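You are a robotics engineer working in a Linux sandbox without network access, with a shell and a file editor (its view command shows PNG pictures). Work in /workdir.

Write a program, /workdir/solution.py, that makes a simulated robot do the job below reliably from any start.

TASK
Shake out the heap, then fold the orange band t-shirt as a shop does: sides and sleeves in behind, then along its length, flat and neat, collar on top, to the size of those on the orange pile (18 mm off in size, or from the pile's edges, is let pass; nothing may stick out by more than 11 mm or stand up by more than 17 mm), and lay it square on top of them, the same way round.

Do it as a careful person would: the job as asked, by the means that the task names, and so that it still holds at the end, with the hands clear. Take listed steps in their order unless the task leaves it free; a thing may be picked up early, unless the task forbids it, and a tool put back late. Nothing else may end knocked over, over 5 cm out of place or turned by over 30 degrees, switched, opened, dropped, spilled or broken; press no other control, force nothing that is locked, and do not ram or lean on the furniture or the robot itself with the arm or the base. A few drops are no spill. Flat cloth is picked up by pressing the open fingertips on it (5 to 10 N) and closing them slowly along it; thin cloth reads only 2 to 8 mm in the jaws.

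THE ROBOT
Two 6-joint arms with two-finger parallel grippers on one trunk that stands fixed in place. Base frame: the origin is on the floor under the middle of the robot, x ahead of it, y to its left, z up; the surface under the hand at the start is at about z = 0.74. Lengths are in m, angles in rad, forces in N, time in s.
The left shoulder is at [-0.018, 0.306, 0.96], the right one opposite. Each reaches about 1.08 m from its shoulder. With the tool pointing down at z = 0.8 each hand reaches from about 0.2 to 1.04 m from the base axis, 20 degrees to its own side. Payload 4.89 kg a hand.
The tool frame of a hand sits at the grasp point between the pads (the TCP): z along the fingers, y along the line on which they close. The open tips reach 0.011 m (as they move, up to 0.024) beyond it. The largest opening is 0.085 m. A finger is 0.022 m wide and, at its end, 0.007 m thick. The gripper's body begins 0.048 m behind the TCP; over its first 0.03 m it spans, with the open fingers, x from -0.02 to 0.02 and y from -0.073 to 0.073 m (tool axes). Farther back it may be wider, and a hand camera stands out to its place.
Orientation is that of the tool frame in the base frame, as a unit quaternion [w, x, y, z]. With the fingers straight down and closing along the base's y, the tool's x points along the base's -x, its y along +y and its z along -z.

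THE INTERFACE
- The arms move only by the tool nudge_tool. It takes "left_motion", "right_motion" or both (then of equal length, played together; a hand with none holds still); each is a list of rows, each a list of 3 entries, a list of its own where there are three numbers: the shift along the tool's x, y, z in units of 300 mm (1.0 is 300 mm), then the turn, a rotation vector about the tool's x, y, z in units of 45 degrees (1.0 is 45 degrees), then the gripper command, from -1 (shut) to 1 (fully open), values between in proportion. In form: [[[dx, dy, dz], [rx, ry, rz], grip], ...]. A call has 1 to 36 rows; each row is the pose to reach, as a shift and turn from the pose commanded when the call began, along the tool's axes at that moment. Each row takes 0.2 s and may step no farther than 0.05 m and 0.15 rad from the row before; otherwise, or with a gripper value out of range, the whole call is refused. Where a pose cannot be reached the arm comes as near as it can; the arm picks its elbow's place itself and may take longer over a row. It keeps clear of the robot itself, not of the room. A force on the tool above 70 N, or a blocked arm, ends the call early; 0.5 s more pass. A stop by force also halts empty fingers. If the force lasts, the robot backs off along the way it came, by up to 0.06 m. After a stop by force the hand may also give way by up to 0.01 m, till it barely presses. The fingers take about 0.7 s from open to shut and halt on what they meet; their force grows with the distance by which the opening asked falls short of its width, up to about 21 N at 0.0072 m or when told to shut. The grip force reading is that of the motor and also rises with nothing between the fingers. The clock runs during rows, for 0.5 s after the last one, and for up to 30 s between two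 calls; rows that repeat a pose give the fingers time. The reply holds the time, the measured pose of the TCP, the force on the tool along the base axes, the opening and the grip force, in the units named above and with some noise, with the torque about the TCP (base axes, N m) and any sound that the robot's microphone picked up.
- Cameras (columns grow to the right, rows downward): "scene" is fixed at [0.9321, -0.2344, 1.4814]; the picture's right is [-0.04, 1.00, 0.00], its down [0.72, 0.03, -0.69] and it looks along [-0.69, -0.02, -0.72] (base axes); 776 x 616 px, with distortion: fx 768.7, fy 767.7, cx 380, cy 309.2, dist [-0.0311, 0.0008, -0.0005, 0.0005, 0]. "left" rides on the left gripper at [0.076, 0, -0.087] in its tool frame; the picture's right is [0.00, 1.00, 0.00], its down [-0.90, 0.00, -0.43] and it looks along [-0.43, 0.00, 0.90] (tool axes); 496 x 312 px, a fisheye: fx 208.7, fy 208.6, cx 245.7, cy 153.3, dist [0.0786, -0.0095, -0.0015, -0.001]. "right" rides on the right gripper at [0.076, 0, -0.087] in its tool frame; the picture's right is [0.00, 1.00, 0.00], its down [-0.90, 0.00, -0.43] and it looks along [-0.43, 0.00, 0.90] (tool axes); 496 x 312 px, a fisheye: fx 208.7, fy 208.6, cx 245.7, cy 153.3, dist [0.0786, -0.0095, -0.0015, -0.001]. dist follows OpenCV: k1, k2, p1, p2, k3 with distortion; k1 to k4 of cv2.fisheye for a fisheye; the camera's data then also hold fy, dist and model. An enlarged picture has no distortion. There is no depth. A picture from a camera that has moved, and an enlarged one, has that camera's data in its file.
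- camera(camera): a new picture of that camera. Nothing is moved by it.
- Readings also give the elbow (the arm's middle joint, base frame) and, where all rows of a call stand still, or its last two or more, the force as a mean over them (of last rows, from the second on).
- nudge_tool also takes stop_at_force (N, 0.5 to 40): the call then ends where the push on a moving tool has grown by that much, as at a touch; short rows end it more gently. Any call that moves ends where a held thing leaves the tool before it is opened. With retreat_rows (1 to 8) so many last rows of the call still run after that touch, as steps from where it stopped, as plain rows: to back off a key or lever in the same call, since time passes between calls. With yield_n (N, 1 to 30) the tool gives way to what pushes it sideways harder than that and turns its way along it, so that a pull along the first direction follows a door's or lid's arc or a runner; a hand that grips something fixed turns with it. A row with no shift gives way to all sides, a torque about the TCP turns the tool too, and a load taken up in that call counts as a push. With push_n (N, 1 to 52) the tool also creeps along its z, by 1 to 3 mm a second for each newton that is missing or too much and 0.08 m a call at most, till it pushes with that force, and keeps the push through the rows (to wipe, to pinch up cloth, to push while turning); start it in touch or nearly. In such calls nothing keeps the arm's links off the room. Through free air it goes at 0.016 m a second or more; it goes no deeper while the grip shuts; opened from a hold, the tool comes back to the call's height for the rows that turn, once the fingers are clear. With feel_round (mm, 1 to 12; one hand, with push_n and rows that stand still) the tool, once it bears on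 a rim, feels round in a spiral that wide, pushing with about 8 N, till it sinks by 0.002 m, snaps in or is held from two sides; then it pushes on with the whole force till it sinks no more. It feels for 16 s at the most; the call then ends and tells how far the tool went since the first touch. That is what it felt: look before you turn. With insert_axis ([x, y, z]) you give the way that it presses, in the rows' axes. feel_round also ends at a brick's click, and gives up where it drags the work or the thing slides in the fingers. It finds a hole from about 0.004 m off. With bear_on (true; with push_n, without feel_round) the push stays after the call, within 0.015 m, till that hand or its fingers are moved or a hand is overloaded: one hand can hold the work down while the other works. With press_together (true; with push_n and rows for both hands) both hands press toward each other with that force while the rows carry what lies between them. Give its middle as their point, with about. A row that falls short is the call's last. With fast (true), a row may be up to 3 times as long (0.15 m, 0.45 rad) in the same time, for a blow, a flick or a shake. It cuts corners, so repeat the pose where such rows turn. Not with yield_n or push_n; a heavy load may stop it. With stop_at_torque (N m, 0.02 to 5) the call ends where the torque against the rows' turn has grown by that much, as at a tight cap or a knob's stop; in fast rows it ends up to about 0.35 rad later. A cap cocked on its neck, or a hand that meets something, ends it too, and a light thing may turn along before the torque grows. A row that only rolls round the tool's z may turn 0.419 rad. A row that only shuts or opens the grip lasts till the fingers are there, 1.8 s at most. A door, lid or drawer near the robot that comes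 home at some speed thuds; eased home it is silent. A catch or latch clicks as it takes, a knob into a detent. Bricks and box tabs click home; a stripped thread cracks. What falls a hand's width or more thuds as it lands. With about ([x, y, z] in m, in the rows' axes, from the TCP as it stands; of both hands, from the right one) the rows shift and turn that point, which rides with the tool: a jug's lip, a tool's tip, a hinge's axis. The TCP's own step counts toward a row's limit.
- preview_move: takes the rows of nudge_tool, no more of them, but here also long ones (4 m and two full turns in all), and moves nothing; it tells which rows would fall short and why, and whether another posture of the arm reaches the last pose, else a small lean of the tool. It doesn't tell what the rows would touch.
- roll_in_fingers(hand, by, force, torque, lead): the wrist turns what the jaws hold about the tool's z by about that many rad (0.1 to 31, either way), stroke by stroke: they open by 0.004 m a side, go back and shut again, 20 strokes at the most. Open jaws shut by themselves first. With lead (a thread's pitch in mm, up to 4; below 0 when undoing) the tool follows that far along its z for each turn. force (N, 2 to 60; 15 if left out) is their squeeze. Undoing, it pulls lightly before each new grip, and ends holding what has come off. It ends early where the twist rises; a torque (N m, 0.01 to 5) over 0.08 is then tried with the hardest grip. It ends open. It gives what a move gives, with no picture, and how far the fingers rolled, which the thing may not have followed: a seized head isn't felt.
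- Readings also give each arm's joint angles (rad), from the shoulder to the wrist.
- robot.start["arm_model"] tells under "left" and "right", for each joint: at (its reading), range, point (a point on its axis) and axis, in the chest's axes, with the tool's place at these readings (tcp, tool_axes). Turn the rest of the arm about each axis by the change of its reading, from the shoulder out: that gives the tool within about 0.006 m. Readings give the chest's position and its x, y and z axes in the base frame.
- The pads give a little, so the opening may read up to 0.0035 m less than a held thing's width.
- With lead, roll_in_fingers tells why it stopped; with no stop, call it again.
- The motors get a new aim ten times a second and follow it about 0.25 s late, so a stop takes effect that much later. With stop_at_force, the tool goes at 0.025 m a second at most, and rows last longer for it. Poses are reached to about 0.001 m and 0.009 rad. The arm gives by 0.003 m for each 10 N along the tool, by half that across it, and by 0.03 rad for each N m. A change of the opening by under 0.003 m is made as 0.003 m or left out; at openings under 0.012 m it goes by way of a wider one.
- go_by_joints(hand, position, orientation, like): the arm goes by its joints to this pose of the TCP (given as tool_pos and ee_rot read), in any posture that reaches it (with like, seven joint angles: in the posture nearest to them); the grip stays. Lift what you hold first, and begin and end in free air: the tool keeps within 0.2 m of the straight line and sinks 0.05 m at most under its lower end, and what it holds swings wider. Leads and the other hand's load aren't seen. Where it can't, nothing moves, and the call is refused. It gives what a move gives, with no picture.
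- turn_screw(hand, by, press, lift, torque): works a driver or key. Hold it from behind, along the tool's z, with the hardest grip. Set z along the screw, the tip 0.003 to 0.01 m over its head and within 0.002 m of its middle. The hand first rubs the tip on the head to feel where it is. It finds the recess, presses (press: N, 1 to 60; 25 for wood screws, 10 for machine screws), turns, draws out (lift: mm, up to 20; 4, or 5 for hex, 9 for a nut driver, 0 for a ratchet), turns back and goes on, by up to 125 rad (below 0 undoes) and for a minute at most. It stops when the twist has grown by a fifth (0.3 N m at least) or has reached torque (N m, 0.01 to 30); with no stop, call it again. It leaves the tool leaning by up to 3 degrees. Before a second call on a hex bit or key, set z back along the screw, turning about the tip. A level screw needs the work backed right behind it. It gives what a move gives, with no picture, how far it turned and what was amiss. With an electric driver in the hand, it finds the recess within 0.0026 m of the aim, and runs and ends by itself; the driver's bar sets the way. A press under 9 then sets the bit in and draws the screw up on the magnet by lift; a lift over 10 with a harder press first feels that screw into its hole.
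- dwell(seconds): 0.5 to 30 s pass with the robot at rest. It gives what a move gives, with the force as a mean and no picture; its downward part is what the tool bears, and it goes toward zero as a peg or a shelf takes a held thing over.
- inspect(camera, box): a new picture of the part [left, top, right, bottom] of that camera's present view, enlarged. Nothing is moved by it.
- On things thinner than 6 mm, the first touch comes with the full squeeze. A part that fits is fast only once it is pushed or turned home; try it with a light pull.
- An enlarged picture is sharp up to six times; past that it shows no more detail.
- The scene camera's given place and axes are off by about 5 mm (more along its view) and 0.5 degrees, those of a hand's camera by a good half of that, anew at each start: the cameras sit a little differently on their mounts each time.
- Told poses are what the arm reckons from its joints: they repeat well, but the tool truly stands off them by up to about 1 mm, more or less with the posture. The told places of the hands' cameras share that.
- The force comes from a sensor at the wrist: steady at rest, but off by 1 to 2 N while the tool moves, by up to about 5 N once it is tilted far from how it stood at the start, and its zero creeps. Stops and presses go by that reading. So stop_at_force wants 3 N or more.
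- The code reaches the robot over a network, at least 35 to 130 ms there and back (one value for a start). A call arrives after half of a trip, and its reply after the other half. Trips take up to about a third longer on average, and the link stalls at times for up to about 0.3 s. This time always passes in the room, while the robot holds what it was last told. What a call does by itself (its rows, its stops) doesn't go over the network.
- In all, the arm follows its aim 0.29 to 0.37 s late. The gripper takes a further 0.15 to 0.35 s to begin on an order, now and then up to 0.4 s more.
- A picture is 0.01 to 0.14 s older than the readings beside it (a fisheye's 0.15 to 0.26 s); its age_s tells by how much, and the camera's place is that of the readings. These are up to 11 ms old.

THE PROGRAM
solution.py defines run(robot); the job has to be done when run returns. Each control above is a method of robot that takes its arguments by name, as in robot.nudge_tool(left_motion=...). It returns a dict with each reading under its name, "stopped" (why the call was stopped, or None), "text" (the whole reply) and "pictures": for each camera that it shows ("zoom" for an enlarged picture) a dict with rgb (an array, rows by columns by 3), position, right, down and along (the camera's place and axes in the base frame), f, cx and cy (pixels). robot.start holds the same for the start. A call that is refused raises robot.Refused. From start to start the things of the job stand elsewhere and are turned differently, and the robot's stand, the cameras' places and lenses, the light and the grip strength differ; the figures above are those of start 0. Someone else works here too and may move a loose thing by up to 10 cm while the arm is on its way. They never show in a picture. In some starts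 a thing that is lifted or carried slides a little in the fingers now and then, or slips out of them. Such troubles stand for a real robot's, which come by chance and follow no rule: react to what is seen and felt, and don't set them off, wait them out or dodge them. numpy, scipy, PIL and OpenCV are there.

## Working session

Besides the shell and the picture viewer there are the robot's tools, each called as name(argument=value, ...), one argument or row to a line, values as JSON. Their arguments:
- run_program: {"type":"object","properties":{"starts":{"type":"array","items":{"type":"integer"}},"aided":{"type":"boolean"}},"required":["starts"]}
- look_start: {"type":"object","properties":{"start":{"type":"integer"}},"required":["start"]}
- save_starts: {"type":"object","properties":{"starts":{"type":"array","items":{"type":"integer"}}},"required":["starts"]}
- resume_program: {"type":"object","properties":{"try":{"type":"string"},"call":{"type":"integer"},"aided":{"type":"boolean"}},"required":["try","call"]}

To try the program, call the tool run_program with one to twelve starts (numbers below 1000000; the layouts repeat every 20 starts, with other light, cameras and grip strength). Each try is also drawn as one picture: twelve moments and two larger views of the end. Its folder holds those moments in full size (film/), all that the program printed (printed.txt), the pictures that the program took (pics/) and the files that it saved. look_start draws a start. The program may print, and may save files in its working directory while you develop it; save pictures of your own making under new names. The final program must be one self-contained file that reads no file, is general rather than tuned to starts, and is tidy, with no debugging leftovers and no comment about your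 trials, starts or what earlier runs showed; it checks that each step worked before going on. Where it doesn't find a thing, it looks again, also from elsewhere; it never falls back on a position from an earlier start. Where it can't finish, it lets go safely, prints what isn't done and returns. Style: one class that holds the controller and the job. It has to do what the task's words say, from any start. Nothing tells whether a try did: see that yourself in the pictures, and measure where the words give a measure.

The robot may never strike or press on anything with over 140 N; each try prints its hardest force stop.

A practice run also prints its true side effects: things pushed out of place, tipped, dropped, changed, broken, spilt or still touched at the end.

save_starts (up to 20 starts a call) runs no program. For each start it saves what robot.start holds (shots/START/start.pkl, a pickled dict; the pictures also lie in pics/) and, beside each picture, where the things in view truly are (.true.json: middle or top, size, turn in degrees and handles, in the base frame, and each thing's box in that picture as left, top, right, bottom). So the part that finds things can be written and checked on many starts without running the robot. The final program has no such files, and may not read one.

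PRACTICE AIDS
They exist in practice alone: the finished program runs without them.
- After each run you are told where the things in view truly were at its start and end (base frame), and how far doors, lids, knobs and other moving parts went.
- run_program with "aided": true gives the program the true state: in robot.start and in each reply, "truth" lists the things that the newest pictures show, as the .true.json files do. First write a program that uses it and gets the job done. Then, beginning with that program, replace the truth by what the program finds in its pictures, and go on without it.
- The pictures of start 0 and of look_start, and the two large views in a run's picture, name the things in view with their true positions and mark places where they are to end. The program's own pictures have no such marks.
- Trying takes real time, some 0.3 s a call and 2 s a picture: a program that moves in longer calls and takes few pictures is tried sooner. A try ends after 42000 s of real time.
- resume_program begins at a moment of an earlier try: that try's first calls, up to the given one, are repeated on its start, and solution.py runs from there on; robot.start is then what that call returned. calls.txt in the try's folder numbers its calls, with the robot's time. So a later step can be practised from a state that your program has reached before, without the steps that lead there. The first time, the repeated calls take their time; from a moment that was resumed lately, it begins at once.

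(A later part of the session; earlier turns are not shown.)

View /workdir/dev/o.png

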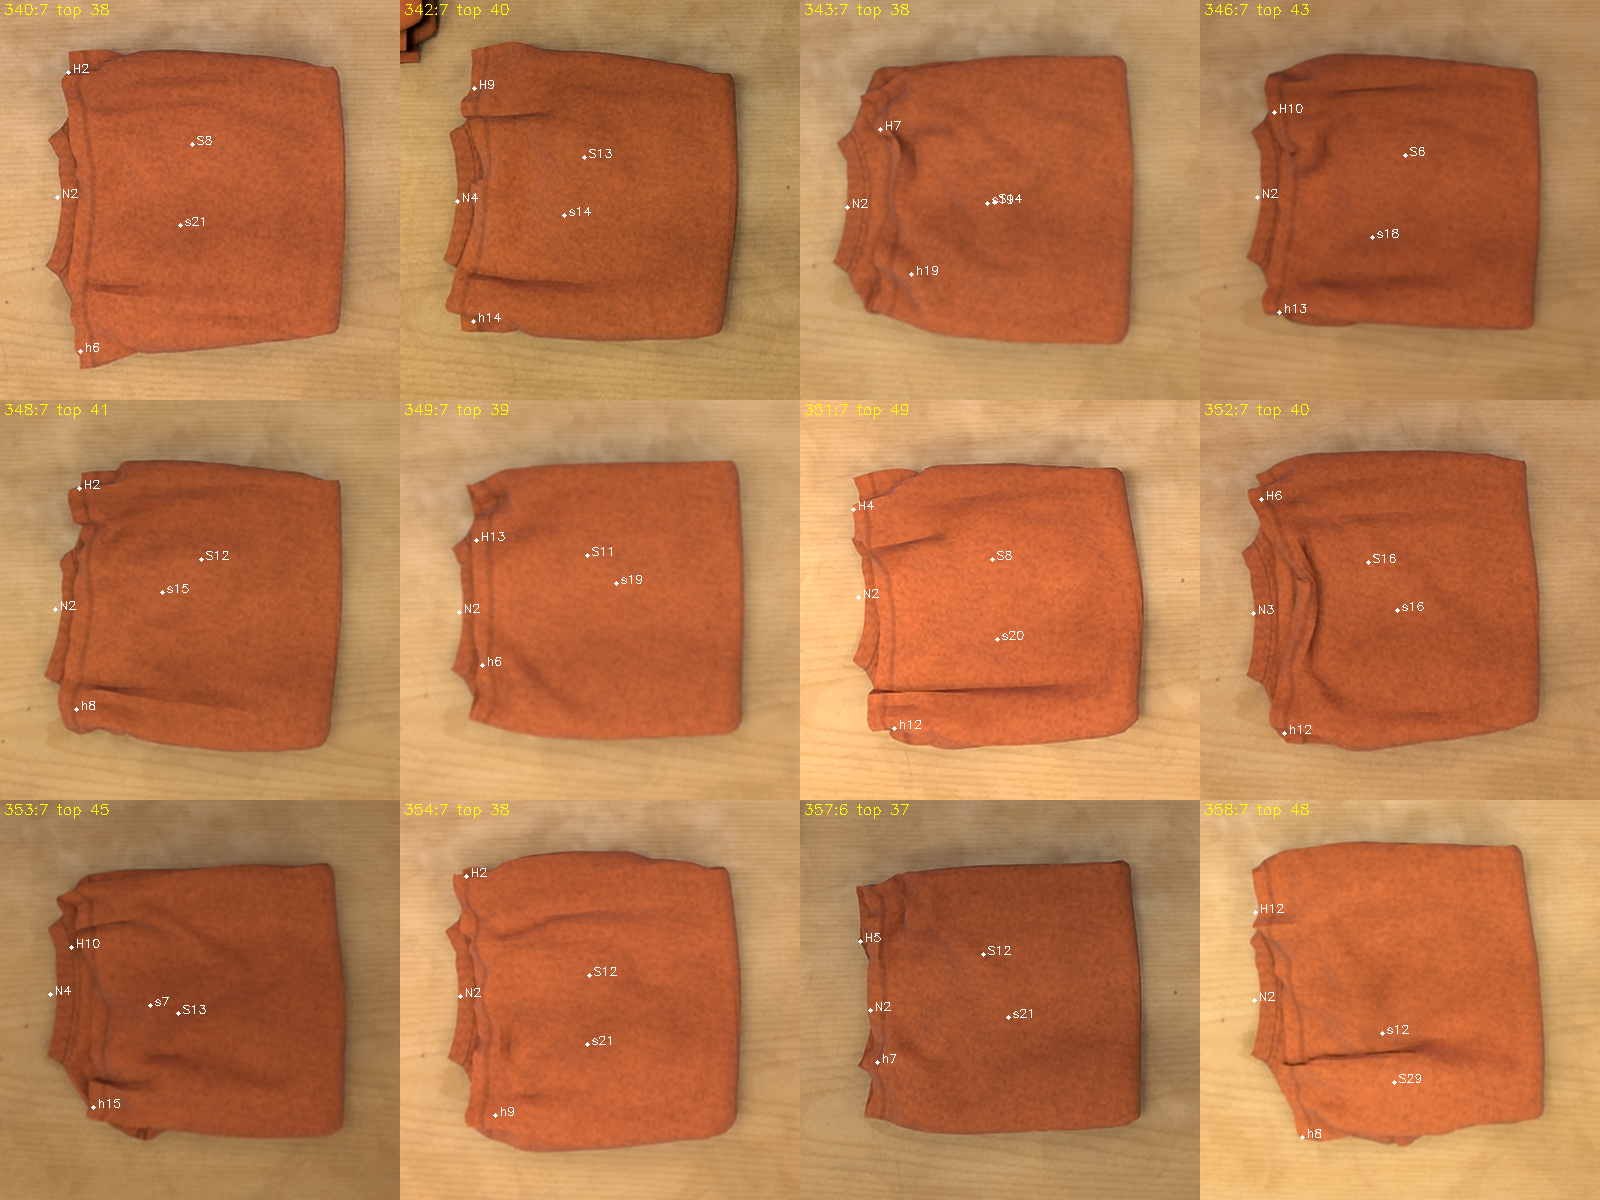

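```bash
cd /workdir; cat dev/main.py
```

```text
"""Shakes out a heaped t-shirt, folds it as a shop does and lays it on the pile of folded ones.

Lengths are in m and angles in degrees. Heights count from the table top. On the shirt, v runs from
the middle of the hem to the collar and u across, to the left of v.
"""
import time
from collections import namedtuple

import cv2
import numpy as np
from scipy.spatial import cKDTree
from scipy.spatial.distance import cdist
from scipy.spatial.transform import Rotation

# The robot
SIGN = {"left": 1, "right": -1}
SHOULDER = {hand: np.array([0.06, 0.42 * sign, 0.96]) for hand, sign in SIGN.items()}
UPPER_ARM, FOREARM = 0.425, 0.392
LEAST_STRETCH, MOST_STRETCH = 0.17, 0.812
WIDE_OPEN = 0.085
CAMERA_PLACE = np.array([0.076, 0.0, -0.087])
CAMERA_AXES = np.array([[0.0, 1.0, 0.0], [-0.903, 0.0, -0.43], [-0.43, 0.0, 0.903]])
QUICK, BRISK, STEADY, GENTLE = 0.12, 0.09, 0.06, 0.03  # travel in one row
TIME_ALLOWED = 30000

# An arm counts as a string of balls along its links: their shares in each joint, and their radii
BALLS = np.vstack([np.linspace(np.eye(9)[link], np.eye(9)[link + 1], count + 1)[1:]
                   for link, count in enumerate((2, 9, 3, 9, 2, 2, 4, 1))])
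BALL_RADII = BALLS @ (0.065, 0.097, 0.123, 0.07, 0.05, 0.064, 0.051, 0.04, 0.02)

# The table, and the map that pictures are redrawn to
TABLE = 0.74
PILE_TOP = 0.041
MAP_CORNER = np.array([0.2, -1.0])
MAP_CELL = 0.002
MAP_SIZE = (600, 500)
VIEWPOINTS = ((0.66, -0.26), (0.52, -0.15), (0.8, -0.5), (0.5, -0.5))

# The shirt
HEM_CORNER = np.array([0.172, 0.0])
HALF_SHIRT = np.array([HEM_CORNER, (0.175, 0.278), (0.212, 0.264), (0.269, 0.355),
                       (0.15, 0.436), (0.056, 0.48), (0.03, 0.463)])
SHIRT = np.vstack([HALF_SHIRT, HALF_SHIRT[::-1] * (-1, 1)])
LOWER_BODY = np.array([(0.174, 0.23), HEM_CORNER, HEM_CORNER * (-1, 1), (-0.174, 0.23)])

Pose = namedtuple("Pose", "place axes gap")
Frame = namedtuple("Frame", "origin heading")
Patch = namedtuple("Patch", "points rim printed")
Tip = namedtuple("Tip", "place outward")
Grab = namedtuple("Grab", "anchor outward yaw lean gap step")


class Setback(Exception):
    """A step went wrong in such a way that the shirt has to be shaken out anew."""


class Missed(Setback):
    """A pinch came up empty; the shirt still lies as it did."""


# ---------------------------------------------------------------- geometry

def length(vector):
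    return np.linalg.norm(vector, axis=-1)


def unit(vector):
    return np.asarray(vector, float) / (length(vector) + 1e-12)


def direction(heading):
    return np.array([np.cos(np.radians(heading)), np.sin(np.radians(heading))])


def heading_of(vector):
    return np.degrees(np.arctan2(vector[1], vector[0]))


def nearest_angle(angle, to, period=360):
    return (angle - to + period / 2) % period - period / 2 + to


def frame_axes(frame):
    return np.array([direction(frame.heading + 90), direction(frame.heading)])


def to_world(frame, points):
    return frame.origin + np.asarray(points) @ frame_axes(frame)


def to_local(frame, points):
    return (points - frame.origin) @ frame_axes(frame).T


def along_line(corners, step=0.008):
    return np.vstack([np.linspace(a, b, max(1, int(length(b - a) / step)), endpoint=False)
                      for a, b in zip(corners, corners[1:])])


def outline(width=np.inf, sides=(1, -1)):
    """Points round the flat shirt, with the given sides folded in to this width."""
    points = along_line(np.vstack([SHIRT, SHIRT[:1]]))
    points[:, 0] = np.clip(points[:, 0], -width / 2 if -1 in sides else -1, width / 2 if 1 in sides else 1)
    return points


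def fit(model, rim, frame, scales=(0.02, 0.012, 0.008, 0.005, 0.005), rounds=4):
    """Slides and turns the model's points onto the rim. Gives their frame and how far each is off."""
    tree = cKDTree(rim)
    for scale in np.repeat(scales, rounds):
        points = to_world(frame, model)
        off, nearest = tree.query(points)
        weights = 1 / (1 + (off / scale) ** 2)
        middle = np.average(points, 0, weights)
        arm, pull = points - middle, rim[nearest] - points
        turn = weights @ (arm[:, 0] * pull[:, 1] - arm[:, 1] * pull[:, 0]) / (weights @ length(arm) ** 2)
        swing = turn * np.array([-1, 1]) * (frame.origin - middle)[::-1]
        frame = Frame(frame.origin + swing + np.average(pull, 0, weights), frame.heading + np.degrees(turn))
    return frame, tree.query(to_world(frame, model))[0]


def fit_box(rim, heading):
    """The frame in the middle of a folded shirt, turned to its straight sides, and its width and length."""
    frame = Frame(rim.mean(0), heading)
    for _ in range(4):
        local = to_local(frame, rim)
        low, high = np.percentile(local, (4, 96), axis=0)
        local -= (low + high) / 2
        sides = local[np.abs(local[:, 1]) < 0.36 * (high - low)[1]]
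        slope = np.mean([np.polyfit(*sides[sides[:, 0] * side > 0].T[::-1], 1)[0] for side in (1, -1)])
        frame = Frame(to_world(frame, (low + high) / 2), frame.heading + np.degrees(np.arctan(slope)))
    return frame, high - low


# ---------------------------------------------------------------- hand poses

def swing_to(hand, place):
    """The heading of the arm's plane with its wrist over this place."""
    way = np.subtract(place[:2], SHOULDER[hand][:2])
    return heading_of(way) + SIGN[hand] * np.degrees(np.arcsin(min(1, 0.134 / length(way))))


def arm_joints(hand, pose):
    """The bends of the arm from the shoulder to the wrist, then the gripper's body and its camera."""
    shoulder, fingers = SHOULDER[hand], pose.axes[:, 2]
    wrist = pose.place - 0.242 * fingers
    ahead = np.append(direction(swing_to(hand, wrist)), 0)
    aside = np.array([-ahead[1], ahead[0], 0])
    knuckle = wrist - 0.1 * unit(np.cross(fingers, aside))
    end = knuckle - aside * ((knuckle - shoulder) @ aside)
    span = np.clip(length(end - shoulder), 0.05, MOST_STRETCH)
    rise = (np.arctan2(end[2] - shoulder[2], (end - shoulder) @ ahead)
            + np.arccos((span ** 2 + UPPER_ARM ** 2 - FOREARM ** 2) / (2 * UPPER_ARM * span)))
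    elbow = shoulder + UPPER_ARM * (np.cos(rise) * ahead + (0, 0, np.sin(rise)))
    inward = -0.138 * SIGN[hand] * aside
    return np.array([shoulder, shoulder + inward, elbow + inward, elbow, end, knuckle, wrist,
                     pose.place - 0.07 * fingers, pose.place + pose.axes @ CAMERA_PLACE])


def stretch(hand, pose):
    joints = arm_joints(hand, pose)
    return length(joints[4] - joints[0])


def clearance(poses):
    left, right = (BALLS @ arm_joints(hand, poses[hand]) for hand in SIGN)
    return np.min(cdist(left, right) - BALL_RADII - BALL_RADII[:, None])


def tip_offset(axes, gap):
    """From the TCP to the point between the fingertips, taken at the level of their lowest corner."""
    beyond = 0.024 - 0.057 + np.sqrt(0.057 ** 2 - (gap / 2 - 0.005) ** 2)
    return beyond * axes[:, 2] - (0, 0, (gap / 2 + 0.007) * abs(axes[2, 1]) + 0.011 * abs(axes[2, 0]))


def fingertips(pose):
    """Spot and height of the fingertips."""
    tip = pose.place + tip_offset(pose.axes, pose.gap)
    return tip[:2], tip[2] - TABLE


def leaned(lean):
    return cv2.Rodrigues(np.radians((lean[1], -lean[0], 0.0)))[0]


def yawed(yaw):
    return Rotation.from_euler("z", yaw, degrees=True).as_matrix()


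def pose_at(hand, spot, height, axes, gap):
    """Fingertips over the spot, the tool swung outward from these axes as far as reach needs."""
    farthest = unit((*unit(np.subtract(spot, SHOULDER[hand][:2])), -0.37))
    pivot, tried = unit(np.cross(axes[:, 2], farthest)), []
    for more in np.arange(0, np.arccos(min(1, axes[:, 2] @ farthest)) + 0.01, 0.035):
        turned = cv2.Rodrigues(more * pivot)[0] @ axes
        pose = Pose(np.array([*spot, TABLE + height]) - tip_offset(turned, gap), turned, gap)
        tried.append((stretch(hand, pose), more, pose))
        if tried[-1][0] < MOST_STRETCH:
            break
    return min(tried)[2]


def kept_apart(poses):
    """The poses of both hands, one of them swung about its fingertips to let the other arm pass.

    Where the arms cross, the nearer hand lies down; side by side, the left one turns its wrist forward.
    """
    beyond = fingertips(poses["left"])[0][0] - fingertips(poses["right"])[0][0]
    hand = "right" if beyond > 0.1 else "left"
    (spot, height), (_, axes, gap) = fingertips(poses[hand]), poses[hand]
    flattest = min(np.cos(np.radians(np.interp(height, (0.01, 0.08, 0.2), (40, 60, 78)))), -axes[2, 2] - 0.001)
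    options = [(clearance(poses), 0, poses)]
    for more in range(3, 80, 3):
        turned = (leaned((0, -SIGN[hand] * more)) if abs(beyond) > 0.1 else yawed(-more)) @ axes
        if options[-1][0] > 0 or -turned[2, 2] < flattest:
            break
        option = {**poses, hand: pose_at(hand, spot, height, turned, gap)}
        if stretch(hand, option[hand]) > MOST_STRETCH:
            break
        options.append((clearance(option), more, option))
    return max(options)[2]


def hand_pose(hand, spot, height, yaw, lean=(0, 0), gap=0.0):
    """Fingers down but for `lean`, the level direction and angle that they point aside by."""
    return pose_at(hand, spot, height, leaned(lean) @ yawed(yaw) * (-1, 1, -1), gap)


def turn_between(start, end):
    return Rotation.from_matrix(start.axes.T @ end.axes).as_rotvec()


def blend(start, end, part):
    turn = Rotation.from_rotvec(part * turn_between(start, end)).as_matrix()
    return Pose(start.place + part * (end.place - start.place), start.axes @ turn,
                start.gap + part * (end.gap - start.gap))


def steps_between(start, end, pace):
    """Evenly spaced poses of both hands, up to and with the last."""
    count = int(np.ceil(max(max(length(end[hand].place - start[hand].place) / pace,
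                                length(turn_between(start[hand], end[hand])) / min(0.38, 0.08 + 4 * pace), 1)
                            for hand in SIGN)))
    return [{hand: blend(start[hand], end[hand], (i + 1) / count) for hand in SIGN} for i in range(count)]


def row(start, pose):
    return [((pose.place - start.place) @ start.axes / 0.3).tolist(),
            (turn_between(start, pose) / (np.pi / 4)).tolist(),
            float(np.clip(2 * pose.gap / WIDE_OPEN - 1, -1, 1))]


def grab_at(hand, edge, outward, bite, lean=(0, 0), step=0.0, turn=0):
    """A pinch of so much of this edge. The hand's yaw leaves room for the turn that is to follow.

    One finger presses on the cloth at the anchor, `step` higher than the other on a thick fold.
    """
    yaw = nearest_angle(heading_of(outward) - 90, swing_to(hand, edge) - np.clip(turn / 2, -78, 78), 180)
    return Grab(edge - bite * outward, outward, yaw, np.array(lean, float), bite + 0.016, step)


def pinch_pose(hand, grab, height, shut=0.0):
    gap = grab.gap * (1 - shut)
    inward = max(5, np.degrees(np.arctan(grab.step / (gap + 0.014))))
    spot = grab.anchor + (gap / 2 + 0.004 * shut) * grab.outward
    return hand_pose(hand, spot, height, grab.yaw, grab.lean - inward * grab.outward, gap)


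def held_pose(hand, grab, spot, height, turn, lean):
    """The hand with the cloth of this grab turned by the matrix `turn` from how it lay.

    The fingers point in from the edge as nearly in the cloth's plane as this much lean allows.
    """
    axes = turn @ leaned(-90 * grab.outward) @ yawed(grab.yaw) * (-1, 1, -1)
    excess = max(0, np.degrees(np.arccos(np.clip(-axes[2, 2], -1, 1))) - lean)
    return pose_at(hand, spot, height, leaned(-excess * unit(axes[:2, 2])) @ axes, 0.0)


def plan_grabs(tips, turn=0, way=None):
    """Pinches of these tips, closing along `way` or as nearly so as the arms allow; None if there are none."""
    options = sorted(((swivel, slant) for swivel in range(-90, 91, 15) for slant in range(-32, 33, 8)),
                     key=lambda option: abs(option[0]) + 2 * abs(option[1]))
    grabs, poses = {}, {}
    for hand in sorted(tips, key=lambda hand: -tips[hand].place[0]):
        place, outward = tips[hand]
        for swivel, slant in options:
            heading = heading_of(outward if way is None else way) + swivel
            closing = direction(heading)
            if closing @ outward < -0.01:
                continue
            grabs[hand] = grab_at(hand, place - 0.022 * outward + 0.02 * closing, closing, 0.028,
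                                  slant * direction(heading + 90), turn=turn)
            pose = poses[hand] = pinch_pose(hand, grabs[hand], 0.0)
            if (0.03 < -pose.axes[:2, 2] @ closing < 0.16 and pose.axes[2, 2] < -0.82
                    and LEAST_STRETCH < stretch(hand, pose) and (len(poses) < 2 or clearance(poses) > 0)):
                break
        else:
            return None
    return grabs


# ---------------------------------------------------------------- pictures

def top_view(picture, height):
    """The picture redrawn as a map of the level plane at this height."""
    lens = np.array([[picture["f"], 0, picture["cx"]], [0, picture["f"], picture["cy"]], [0, 0, 1]])
    axes = np.array([picture["right"], picture["down"], picture["along"]])
    corner = np.array([*MAP_CORNER, TABLE + height]) - picture["position"]
    plane = np.column_stack([(0, MAP_CELL, 0), (MAP_CELL, 0, 0), corner])
    return cv2.warpPerspective(picture["rgb"], lens @ axes @ plane, MAP_SIZE,
                               flags=cv2.INTER_LINEAR | cv2.WARP_INVERSE_MAP)


def disk(radius):
    return cv2.getStructuringElement(cv2.MORPH_ELLIPSE, (2 * round(radius / MAP_CELL) + 1,) * 2)


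def filled(points):
    """Map mask of the convex hull of these places."""
    cells = np.round((points - MAP_CORNER) / MAP_CELL).astype(np.int32)[:, ::-1].copy()
    return cv2.fillConvexPoly(np.zeros(MAP_SIZE[::-1], np.uint8), cv2.convexHull(cells), 1)


def places(mask):
    return MAP_CORNER + MAP_CELL * np.argwhere(mask)


def area(patch):
    return len(patch.points) * MAP_CELL ** 2


def enclosing(patch):
    """Middle and radius of the smallest circle round a patch."""
    return cv2.minEnclosingCircle(patch.rim.astype(np.float32))


def cloth_patches(image, hidden=None):
    """The orange patches on the table, the largest first. Colours are judged against the wood's."""
    red, green, blue = cv2.split(cv2.GaussianBlur(image.astype(np.float32), (0, 0), 0.7) + 1)
    green, blue = np.log(green / red), np.log(blue / red)
    wood = (red > 70) & (green > -0.48) & (green < -0.1) & (blue < -0.25)
    if wood.sum() < 500:
        return []
    green, blue = green - np.median(green[wood]), blue - np.median(blue[wood])
    wood = (red > 0.3 * np.median(red[wood])) & (np.abs(green) < 0.12) & (np.abs(blue) < 0.25)
    orange = (red > 25) & (green < -0.21) & (green > -0.8) & (blue < -0.12)
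    bright = (orange & (red > 0.4 * np.median(red[wood]))) | wood
    _, labels, stats, _ = cv2.connectedComponentsWithStats(
        cv2.morphologyEx(bright.astype(np.uint8), cv2.MORPH_OPEN, disk(0.006)))
    table = filled(places((labels == 1 + np.argmax(stats[1:, cv2.CC_STAT_AREA])) & wood)) > 0
< truncated lines 352-753 >
... middle, heading, span = held
        parts = np.linspace(0, 1, 4 + int(abs(to_heading - heading) / 60))[1:]
        self.move((GENTLE, self.pair(middle, 0.03, heading, span)),
                  *[(BRISK, self.pair(middle + part * (over - middle), height * part ** 0.6,
                                      heading + part * (to_heading - heading), span)) for part in parts])
        self.still_holding(SIGN)
        self.move((0.01, self.pair(over, height, to_heading, max(most, span + 0.01))), stop_at_force=3)
        self.still_holding(SIGN)
        return length(self.tip("left")[0] - self.tip("right")[0]) - 0.008

    def lay_away(self, span):
        """Shakes what hangs from both hands and lays it out by drawing it away from the robot."""
        def stage(pace, x, height):
            return pace, self.pair(np.array([x, -0.28]), height, 75, span)

        drop = 0.35 if span > 0.47 else 0.46
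        self.move(stage(QUICK, 0.53, 0.48), stage(QUICK, 0.43, 0.5), stage(STEADY, 0.36, 0.5),
                  stage(0.07, max(0.36, 0.75 - drop), drop + 0.01), stage(0.07, 0.76, 0.05), stage(GENTLE, 0.82, 0.008))
        self.still_holding(SIGN)
        self.let_go()

    def lay_by_tips(self, tips):
        """Stretches the shirt between two tips and lays it down again; tells whether it could."""
        pair = sorted(tips, key=lambda tip: -tip.place @ direction(75))
        held = self.take_two([pair, pair[::-1]], 75)
        if held:
            self.lay_away(self.hang(held, np.array([0.47, -0.28]), 0.5, 75, 0.6))
        return bool(held)

    def working_frame(self):
        """Where the shirt is folded: the collar to the right, clear of the pile."""
        tree = cKDTree(self.pile_rim)
        frames = [Frame(np.array([x, -0.02]), -90.0) for x in np.arange(0.67, 0.705, 0.01)]
        return max(frames, key=lambda frame: min(0.04, tree.query(to_world(frame, outline()))[0].min()))

    def lay_by_hem(self, tips, turn_over):
        """Hangs the shirt from its hem corners and lays it out at the working place; tells whether it could."""
        square = heading_of(tips[0].place - tips[1].place) + 90
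        way = direction(nearest_angle(square, heading_of(tips[0].outward + tips[1].outward), 180))
        pair = tips if (direction(square) @ way < 0) != turn_over else tips[::-1]
        held = self.take_two([pair, pair[::-1]], 180, way)
        if not held:
            return False
        x, y = self.working_frame().origin - (0, 0.02)
        span = self.hang(held, np.array([x - 0.03, -0.22]), 0.52, 130, 0.42)
        if not 0.26 < span < 0.38:
            self.lay_away(span)
            return True

        # The left tool lies down to pass under the right arm, whose tool leans outward to lift its elbow.
        def stage(pace, place, height, left, right):
            return pace, self.pair(np.array([x, place]), height, 180, span, (0, -right), (-left, right / 2))

        out, far, back = self.SWING
        far = max(far, SHOULDER["left"][1] - np.sqrt(1.03 ** 2 - (x - span / 2 - SHOULDER["left"][0]) ** 2))
        self.move((BRISK, self.pair(np.array([x - 0.015, -0.2]), 0.51, 155, span, (0, -10), (-10, 0))),
                  stage(BRISK, -0.2, 0.5, 40, 30), stage(out, far, 0.485, 80, 36), stage(back, -0.3, 0.25, 45, 20),
                  stage(back, y - 0.06, 0.045, 8, 4), stage(GENTLE, y, 0.006, 0, 0))
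        self.still_holding(SIGN)
        self.let_go({hand: direction(90) for hand in SIGN}, 0.008)
        return True

    def regrip(self):
        """Takes the shirt by the best two tips that lie open: hem, sleeves, or else the farthest apart."""
        tips = corners_of(self.shirt)
        shape = draped_shirt(self.shirt, self.last_held) if len(self.last_held) == 2 else None
        if self.frame:
            shape = to_world(self.frame, SHIRT)
        if shape is not None:
            hem = nearest_tips(tips, shape[[0, -1]], 0.05)
            if hem and 0.24 < length(hem[0].place - hem[1].place) < 0.38 and self.lay_by_hem(
                    hem, bool(self.frame) and face_up(self.shirt, self.frame)):
                return True
            sleeves = nearest_tips(tips, shape[[3, -4]], 0.11)
            if sleeves and length(sleeves[0].place - sleeves[1].place) > 0.43 and self.lay_by_tips(sleeves):
                return True
        if len(self.last_held) == 2 and area(self.shirt) < 0.08:
            return False
        pairs = [(a, b) for i, a in enumerate(tips) for b in tips[:i] if length(a.place - b.place) > 0.4
                 and not all(any(length(tip.place - spot) < 0.09 for spot in self.last_held) for tip in (a, b))]
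        pairs.sort(key=lambda pair: -length(pair[0].place - pair[1].place))
        return any(self.lay_by_tips(pair) for pair in pairs[:3])

    def lies_ready(self):
        if not self.frame or face_up(self.shirt, self.frame):
            return False
        astray = length(to_local(self.working_frame(), to_world(self.frame, SHIRT)) - SHIRT).max()
        return astray < 0.07 and np.all(flaws(self.shirt, self.frame) < self.FLAWS)

    def spread_out(self):
        """Regrips the shirt till it lies flat and face down at the working place."""
        regrips = 0
        for _ in range(16):
            self.frame = find_hem(self.shirt) if area(self.shirt) > 0.09 else None
            if self.lies_ready():
                return
            if regrips < 6 and self.regrip():
                regrips += 1
            else:
                self.shake_by_tip()
                regrips = 0
            self.survey()
        raise Setback("the shirt did not come to lie flat")

    # ------------------------------------------------------------ folding

    def turn_over(self, grabs, line, outward, heights, leans, rows, pull=0.0, allowance=0.006):
        """Pinches an edge, pulls it `outward` and carries it in an arc back over the fold line, like a page."""
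        held = {hand: spot + pull * outward for hand, spot in self.pinch(grabs).items()}
        line = line + pull * outward
        stages = []
        if pull:
            stages = [(GENTLE, {hand: held_pose(hand, grab, held[hand] - back * outward, 0.015, np.eye(3), leans[hand][0])
                                for hand, grab in grabs.items()}) for back in (pull - 0.015, 0)]
        for part in np.linspace(0, 1, rows + 1)[1:]:
            turn = leaned(np.interp(part, (0, 0.3, 0.6, 1), (0, 75, 105, 180)) * outward)
            poses = {}
            for hand, grab in grabs.items():
                start = (held[hand] - line) @ outward
                radius = start - allowance * part
                spot = held[hand] + (radius * np.cos(np.pi * part) - start) * outward
                height = 0.004 + (heights[hand] - 0.004) * part + 0.8 * radius * np.sin(np.pi * part)
                poses[hand] = held_pose(hand, grab, spot, height, turn, np.interp(part, (0, 0.5, 1), leans[hand]))
            stages.append((STEADY, poses))
        self.move(*stages)
        self.still_holding(SIGN)

    def fold_side(self, side, folded):
        """Folds one side with its sleeve onto the back."""
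        width = 0.21
        outward = side * direction(self.frame.heading + 90)
        edges = edge_at(self.shirt, self.frame, (side, 0), 0.018), sleeve_tip(self.shirt, self.frame, side)
        grabs = {hand: grab_at(hand, edge, outward, self.BITE) for hand, edge in zip(SIGN, edges)}
        self.turn_over(grabs, to_world(self.frame, (side * width / 2, 0)), outward,
                       {"left": 0.011, "right": 0.012 + 0.003 * len(folded)}, dict.fromkeys(SIGN, (5, 15, self.FOLD_LEAN)), 11)
        self.let_go({hand: -outward for hand in SIGN}, self.SWEEP)
        self.survey(0.006)
        self.frame, off = fit(outline(width, folded), self.shirt.rim, self.frame)
        edges = [to_local(self.frame, edge_at(self.shirt, self.frame, (side, 0), v))[0] * side
                 for v in np.arange(0.03, 0.42, 0.03)]
        self.require(np.abs(np.subtract(edges, width / 2)).max() < 0.012, "a side fold is not straight")

    def corner_grabs(self, frame, skews, bite, step, turn):
        """Pinches of the two corners at the near end of the frame, from the sides but for these skews."""
        back, grabs = -direction(frame.heading), {}
        for (hand, sign), skew in zip(SIGN.items(), skews):
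            end = to_local(frame, edge_at(self.shirt, frame, (0, -1), -sign * 0.08))[1]
            side = to_local(frame, edge_at(self.shirt, frame, (-sign, 0), end + 0.03))[0]
            outward = direction(frame.heading - sign * (90 + skew))
            anchor = to_world(frame, (side + sign * np.interp(skew, (0, 45, 90), (bite, 0.8 * bite, 0.018)),
                                      end + np.interp(skew, (0, 45, 90), (self.INSET, 0.8 * bite, bite))))
            grabs[hand] = grab_at(hand, anchor + bite * outward, outward, bite, step=step,
                                  turn=turn - sign * 2 * (90 - skew))
        return grabs

    def fold_length(self):
        """Folds the hem up to the shoulders."""
        grabs = self.corner_grabs(self.frame, self.HEM_SKEWS, self.HEM_BITE, 0.005, 0)
        collar = to_local(self.frame, self.shirt.rim)[:, 1].max()
        self.turn_over(grabs, to_world(self.frame, (0, collar - 0.243)), -direction(self.frame.heading),
                       {hand: 0.016 for hand in SIGN}, self.HEM_LEANS, 14, self.PULL, 0.016)
        self.let_go({hand: direction(2 * self.frame.heading + 180 - heading_of(grab.outward))
                     for hand, grab in grabs.items()}, 0.01)
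        self.survey(0.012)
        self.frame, size = fit_box(self.shirt.rim, self.frame.heading)
        self.require(np.abs(size - (0.21, 0.235)).max() < 0.014, "the folded shirt is not the size of the pile")

    # ------------------------------------------------------------ stacking

    def stack(self):
        """Lifts the shirt by its fold and lays it over, collar up, on the pile."""
        self.find_pile()
        frame, size = fit_box(self.shirt.rim, self.frame.heading)
        back, spin = -direction(frame.heading), nearest_angle(self.pile.heading - frame.heading - 180, 0)
        grabs = self.corner_grabs(frame, self.EDGE_SKEWS, self.EDGE_BITE, self.EDGE_STEP, spin)
        self.hover(VIEWPOINTS[0], 0.3)
        held = self.pinch(grabs)
        middle = (held["left"] + held["right"]) / 2
        u, v = to_local(frame, middle)
        goal, drop, low = to_world(self.pile, (-u, v)), size[1] / 2 - v, PILE_TOP + 0.003
        laid = yawed(spin) @ leaned(180 * back)

        def stage(spot, height, turn, *leans):
            arms = {hand: turn @ (*(held[hand] - middle), 0) for hand in SIGN}
            return GENTLE, {hand: held_pose(hand, grabs[hand], spot + arm[:2], height + arm[2], turn, lean)
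                            for (hand, arm), lean in zip(arms.items(), leans)}

        def laying(slant, ahead, height, steepness, lean):
            """The shirt rises from the pile along a line that is slanted to bring the left hand within reach."""
            way = direction(self.pile.heading + slant)
            return stage(goal + ahead * way, low + height, leaned(-steepness * way) @ laid, lean, lean if self.EDGE_SKEWS[1] < 60 else min(lean, 25))

        for slant in range(0, 32, 2):
            hanging = drop * np.cos(np.radians(slant)) + size[0] / 2 * np.sin(np.radians(slant))
            first = (slant, hanging + self.RUN_IN, hanging + 0.03, self.STEEP, self.HANG_LEAN)
            if stretch("left", laying(*first)[1]["left"]) < MOST_STRETCH:
                break
        start, over = middle - 0.8 * drop * back, goal + first[1] * direction(self.pile.heading + slant)
        self.move(stage(middle - 0.01 * back, 0.025, leaned(15 * back), 25, 18),
                  stage(middle - 0.3 * drop * back, 0.55 * drop, leaned(65 * back), 30, 15),
                  stage(start, drop + 0.02, leaned(90 * back), 30, 12),
                  *[stage(start + part * (over - start), low + hanging + 0.035,
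                          yawed(part * (spin + slant)) @ leaned(90 * back), *leans)
                    for part, *leans in ((0.25, 30, 12), (0.5, 40, 15), (0.75, 55, 35))],
                  laying(*first))
        self.still_holding(SIGN)
        self.move(laying(slant, hanging + self.RUN_IN - 0.015, hanging - 0.005, self.STEEP, self.HANG_LEAN),
                  laying(slant, 0.45 * hanging + self.RUN_IN / 2, 0.55 * hanging, 60, self.HANG_LEAN),
                  laying(slant, 0.12 * hanging, 0.2 * hanging, 30, self.LAY_LEAN),
                  laying(slant, 0, 0, 0, self.LAY_LEAN))
        self.still_holding(SIGN)
        self.let_go({hand: (laid @ (*grab.outward, 0))[:2] for hand, grab in grabs.items()}, 0.008)
        self.shirt = self.look_down(self.pile.origin, 0.05)

    def pat(self, spots):
        """Presses the shirt on the pile with the open fingertips at these places of the pile's frame."""
        def stage(pace, spot, height):
            return pace, {"right": hand_pose("right", to_world(self.pile, spot), PILE_TOP + height, self.pile.heading, gap=WIDE_OPEN)}

        self.move(stage(QUICK, spots[0], 0.07),
                  *[stage(STEADY, spot, height) for spot in spots for height in (0.05, 0.016, self.PAT, self.PAT, 0.05)])

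    # ------------------------------------------------------------ the job

    def put_down(self):
        """Gets the shirt back onto the table from wherever a step broke off."""
        holding = [hand for hand in SIGN if self.holds(hand)]
        if not holding or max(self.tip(hand)[1] for hand in holding) < 0.04:
            return self.let_go()
        keep, other = ("right", "left") if "right" in holding else ("left", "right")
        pose = self.aim[other]._replace(gap=WIDE_OPEN)
        self.move((STEADY, {other: pose}), (STEADY, {other: pose._replace(place=pose.place + (0, 0, 0.05))}),
                  (QUICK, {other: hand_pose(other, (0.5, 0.3 if other == "left" else -0.72), 0.35, 0, gap=WIDE_OPEN)}))
        self.shake_and_draw_out(keep, self.tip(keep)[0])

    def run(self):
        self.find_pile()
        self.align_camera()
        self.survey()
        steps = [self.spread_out, lambda: self.fold_side(1, (1,)), lambda: self.fold_side(-1, (1, -1)),
                 self.fold_length, self.stack]
        done, troubles, trouble = 0, 0, None
        while done < len(steps) and troubles < 12 and time.time() < self.deadline:
            try:
                if trouble:
                    self.put_down()
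                    self.survey()
                trouble = None
                steps[done]()
                done += 1
            except Setback as setback:
                print("Setback:", setback)
                trouble, troubles = setback, troubles + 1
                if not isinstance(setback, Missed):
                    done = 0
        if done < len(steps):
            print("The shirt is not folded on the pile.")


def run(robot):
    ShirtFolder(robot).run()
```

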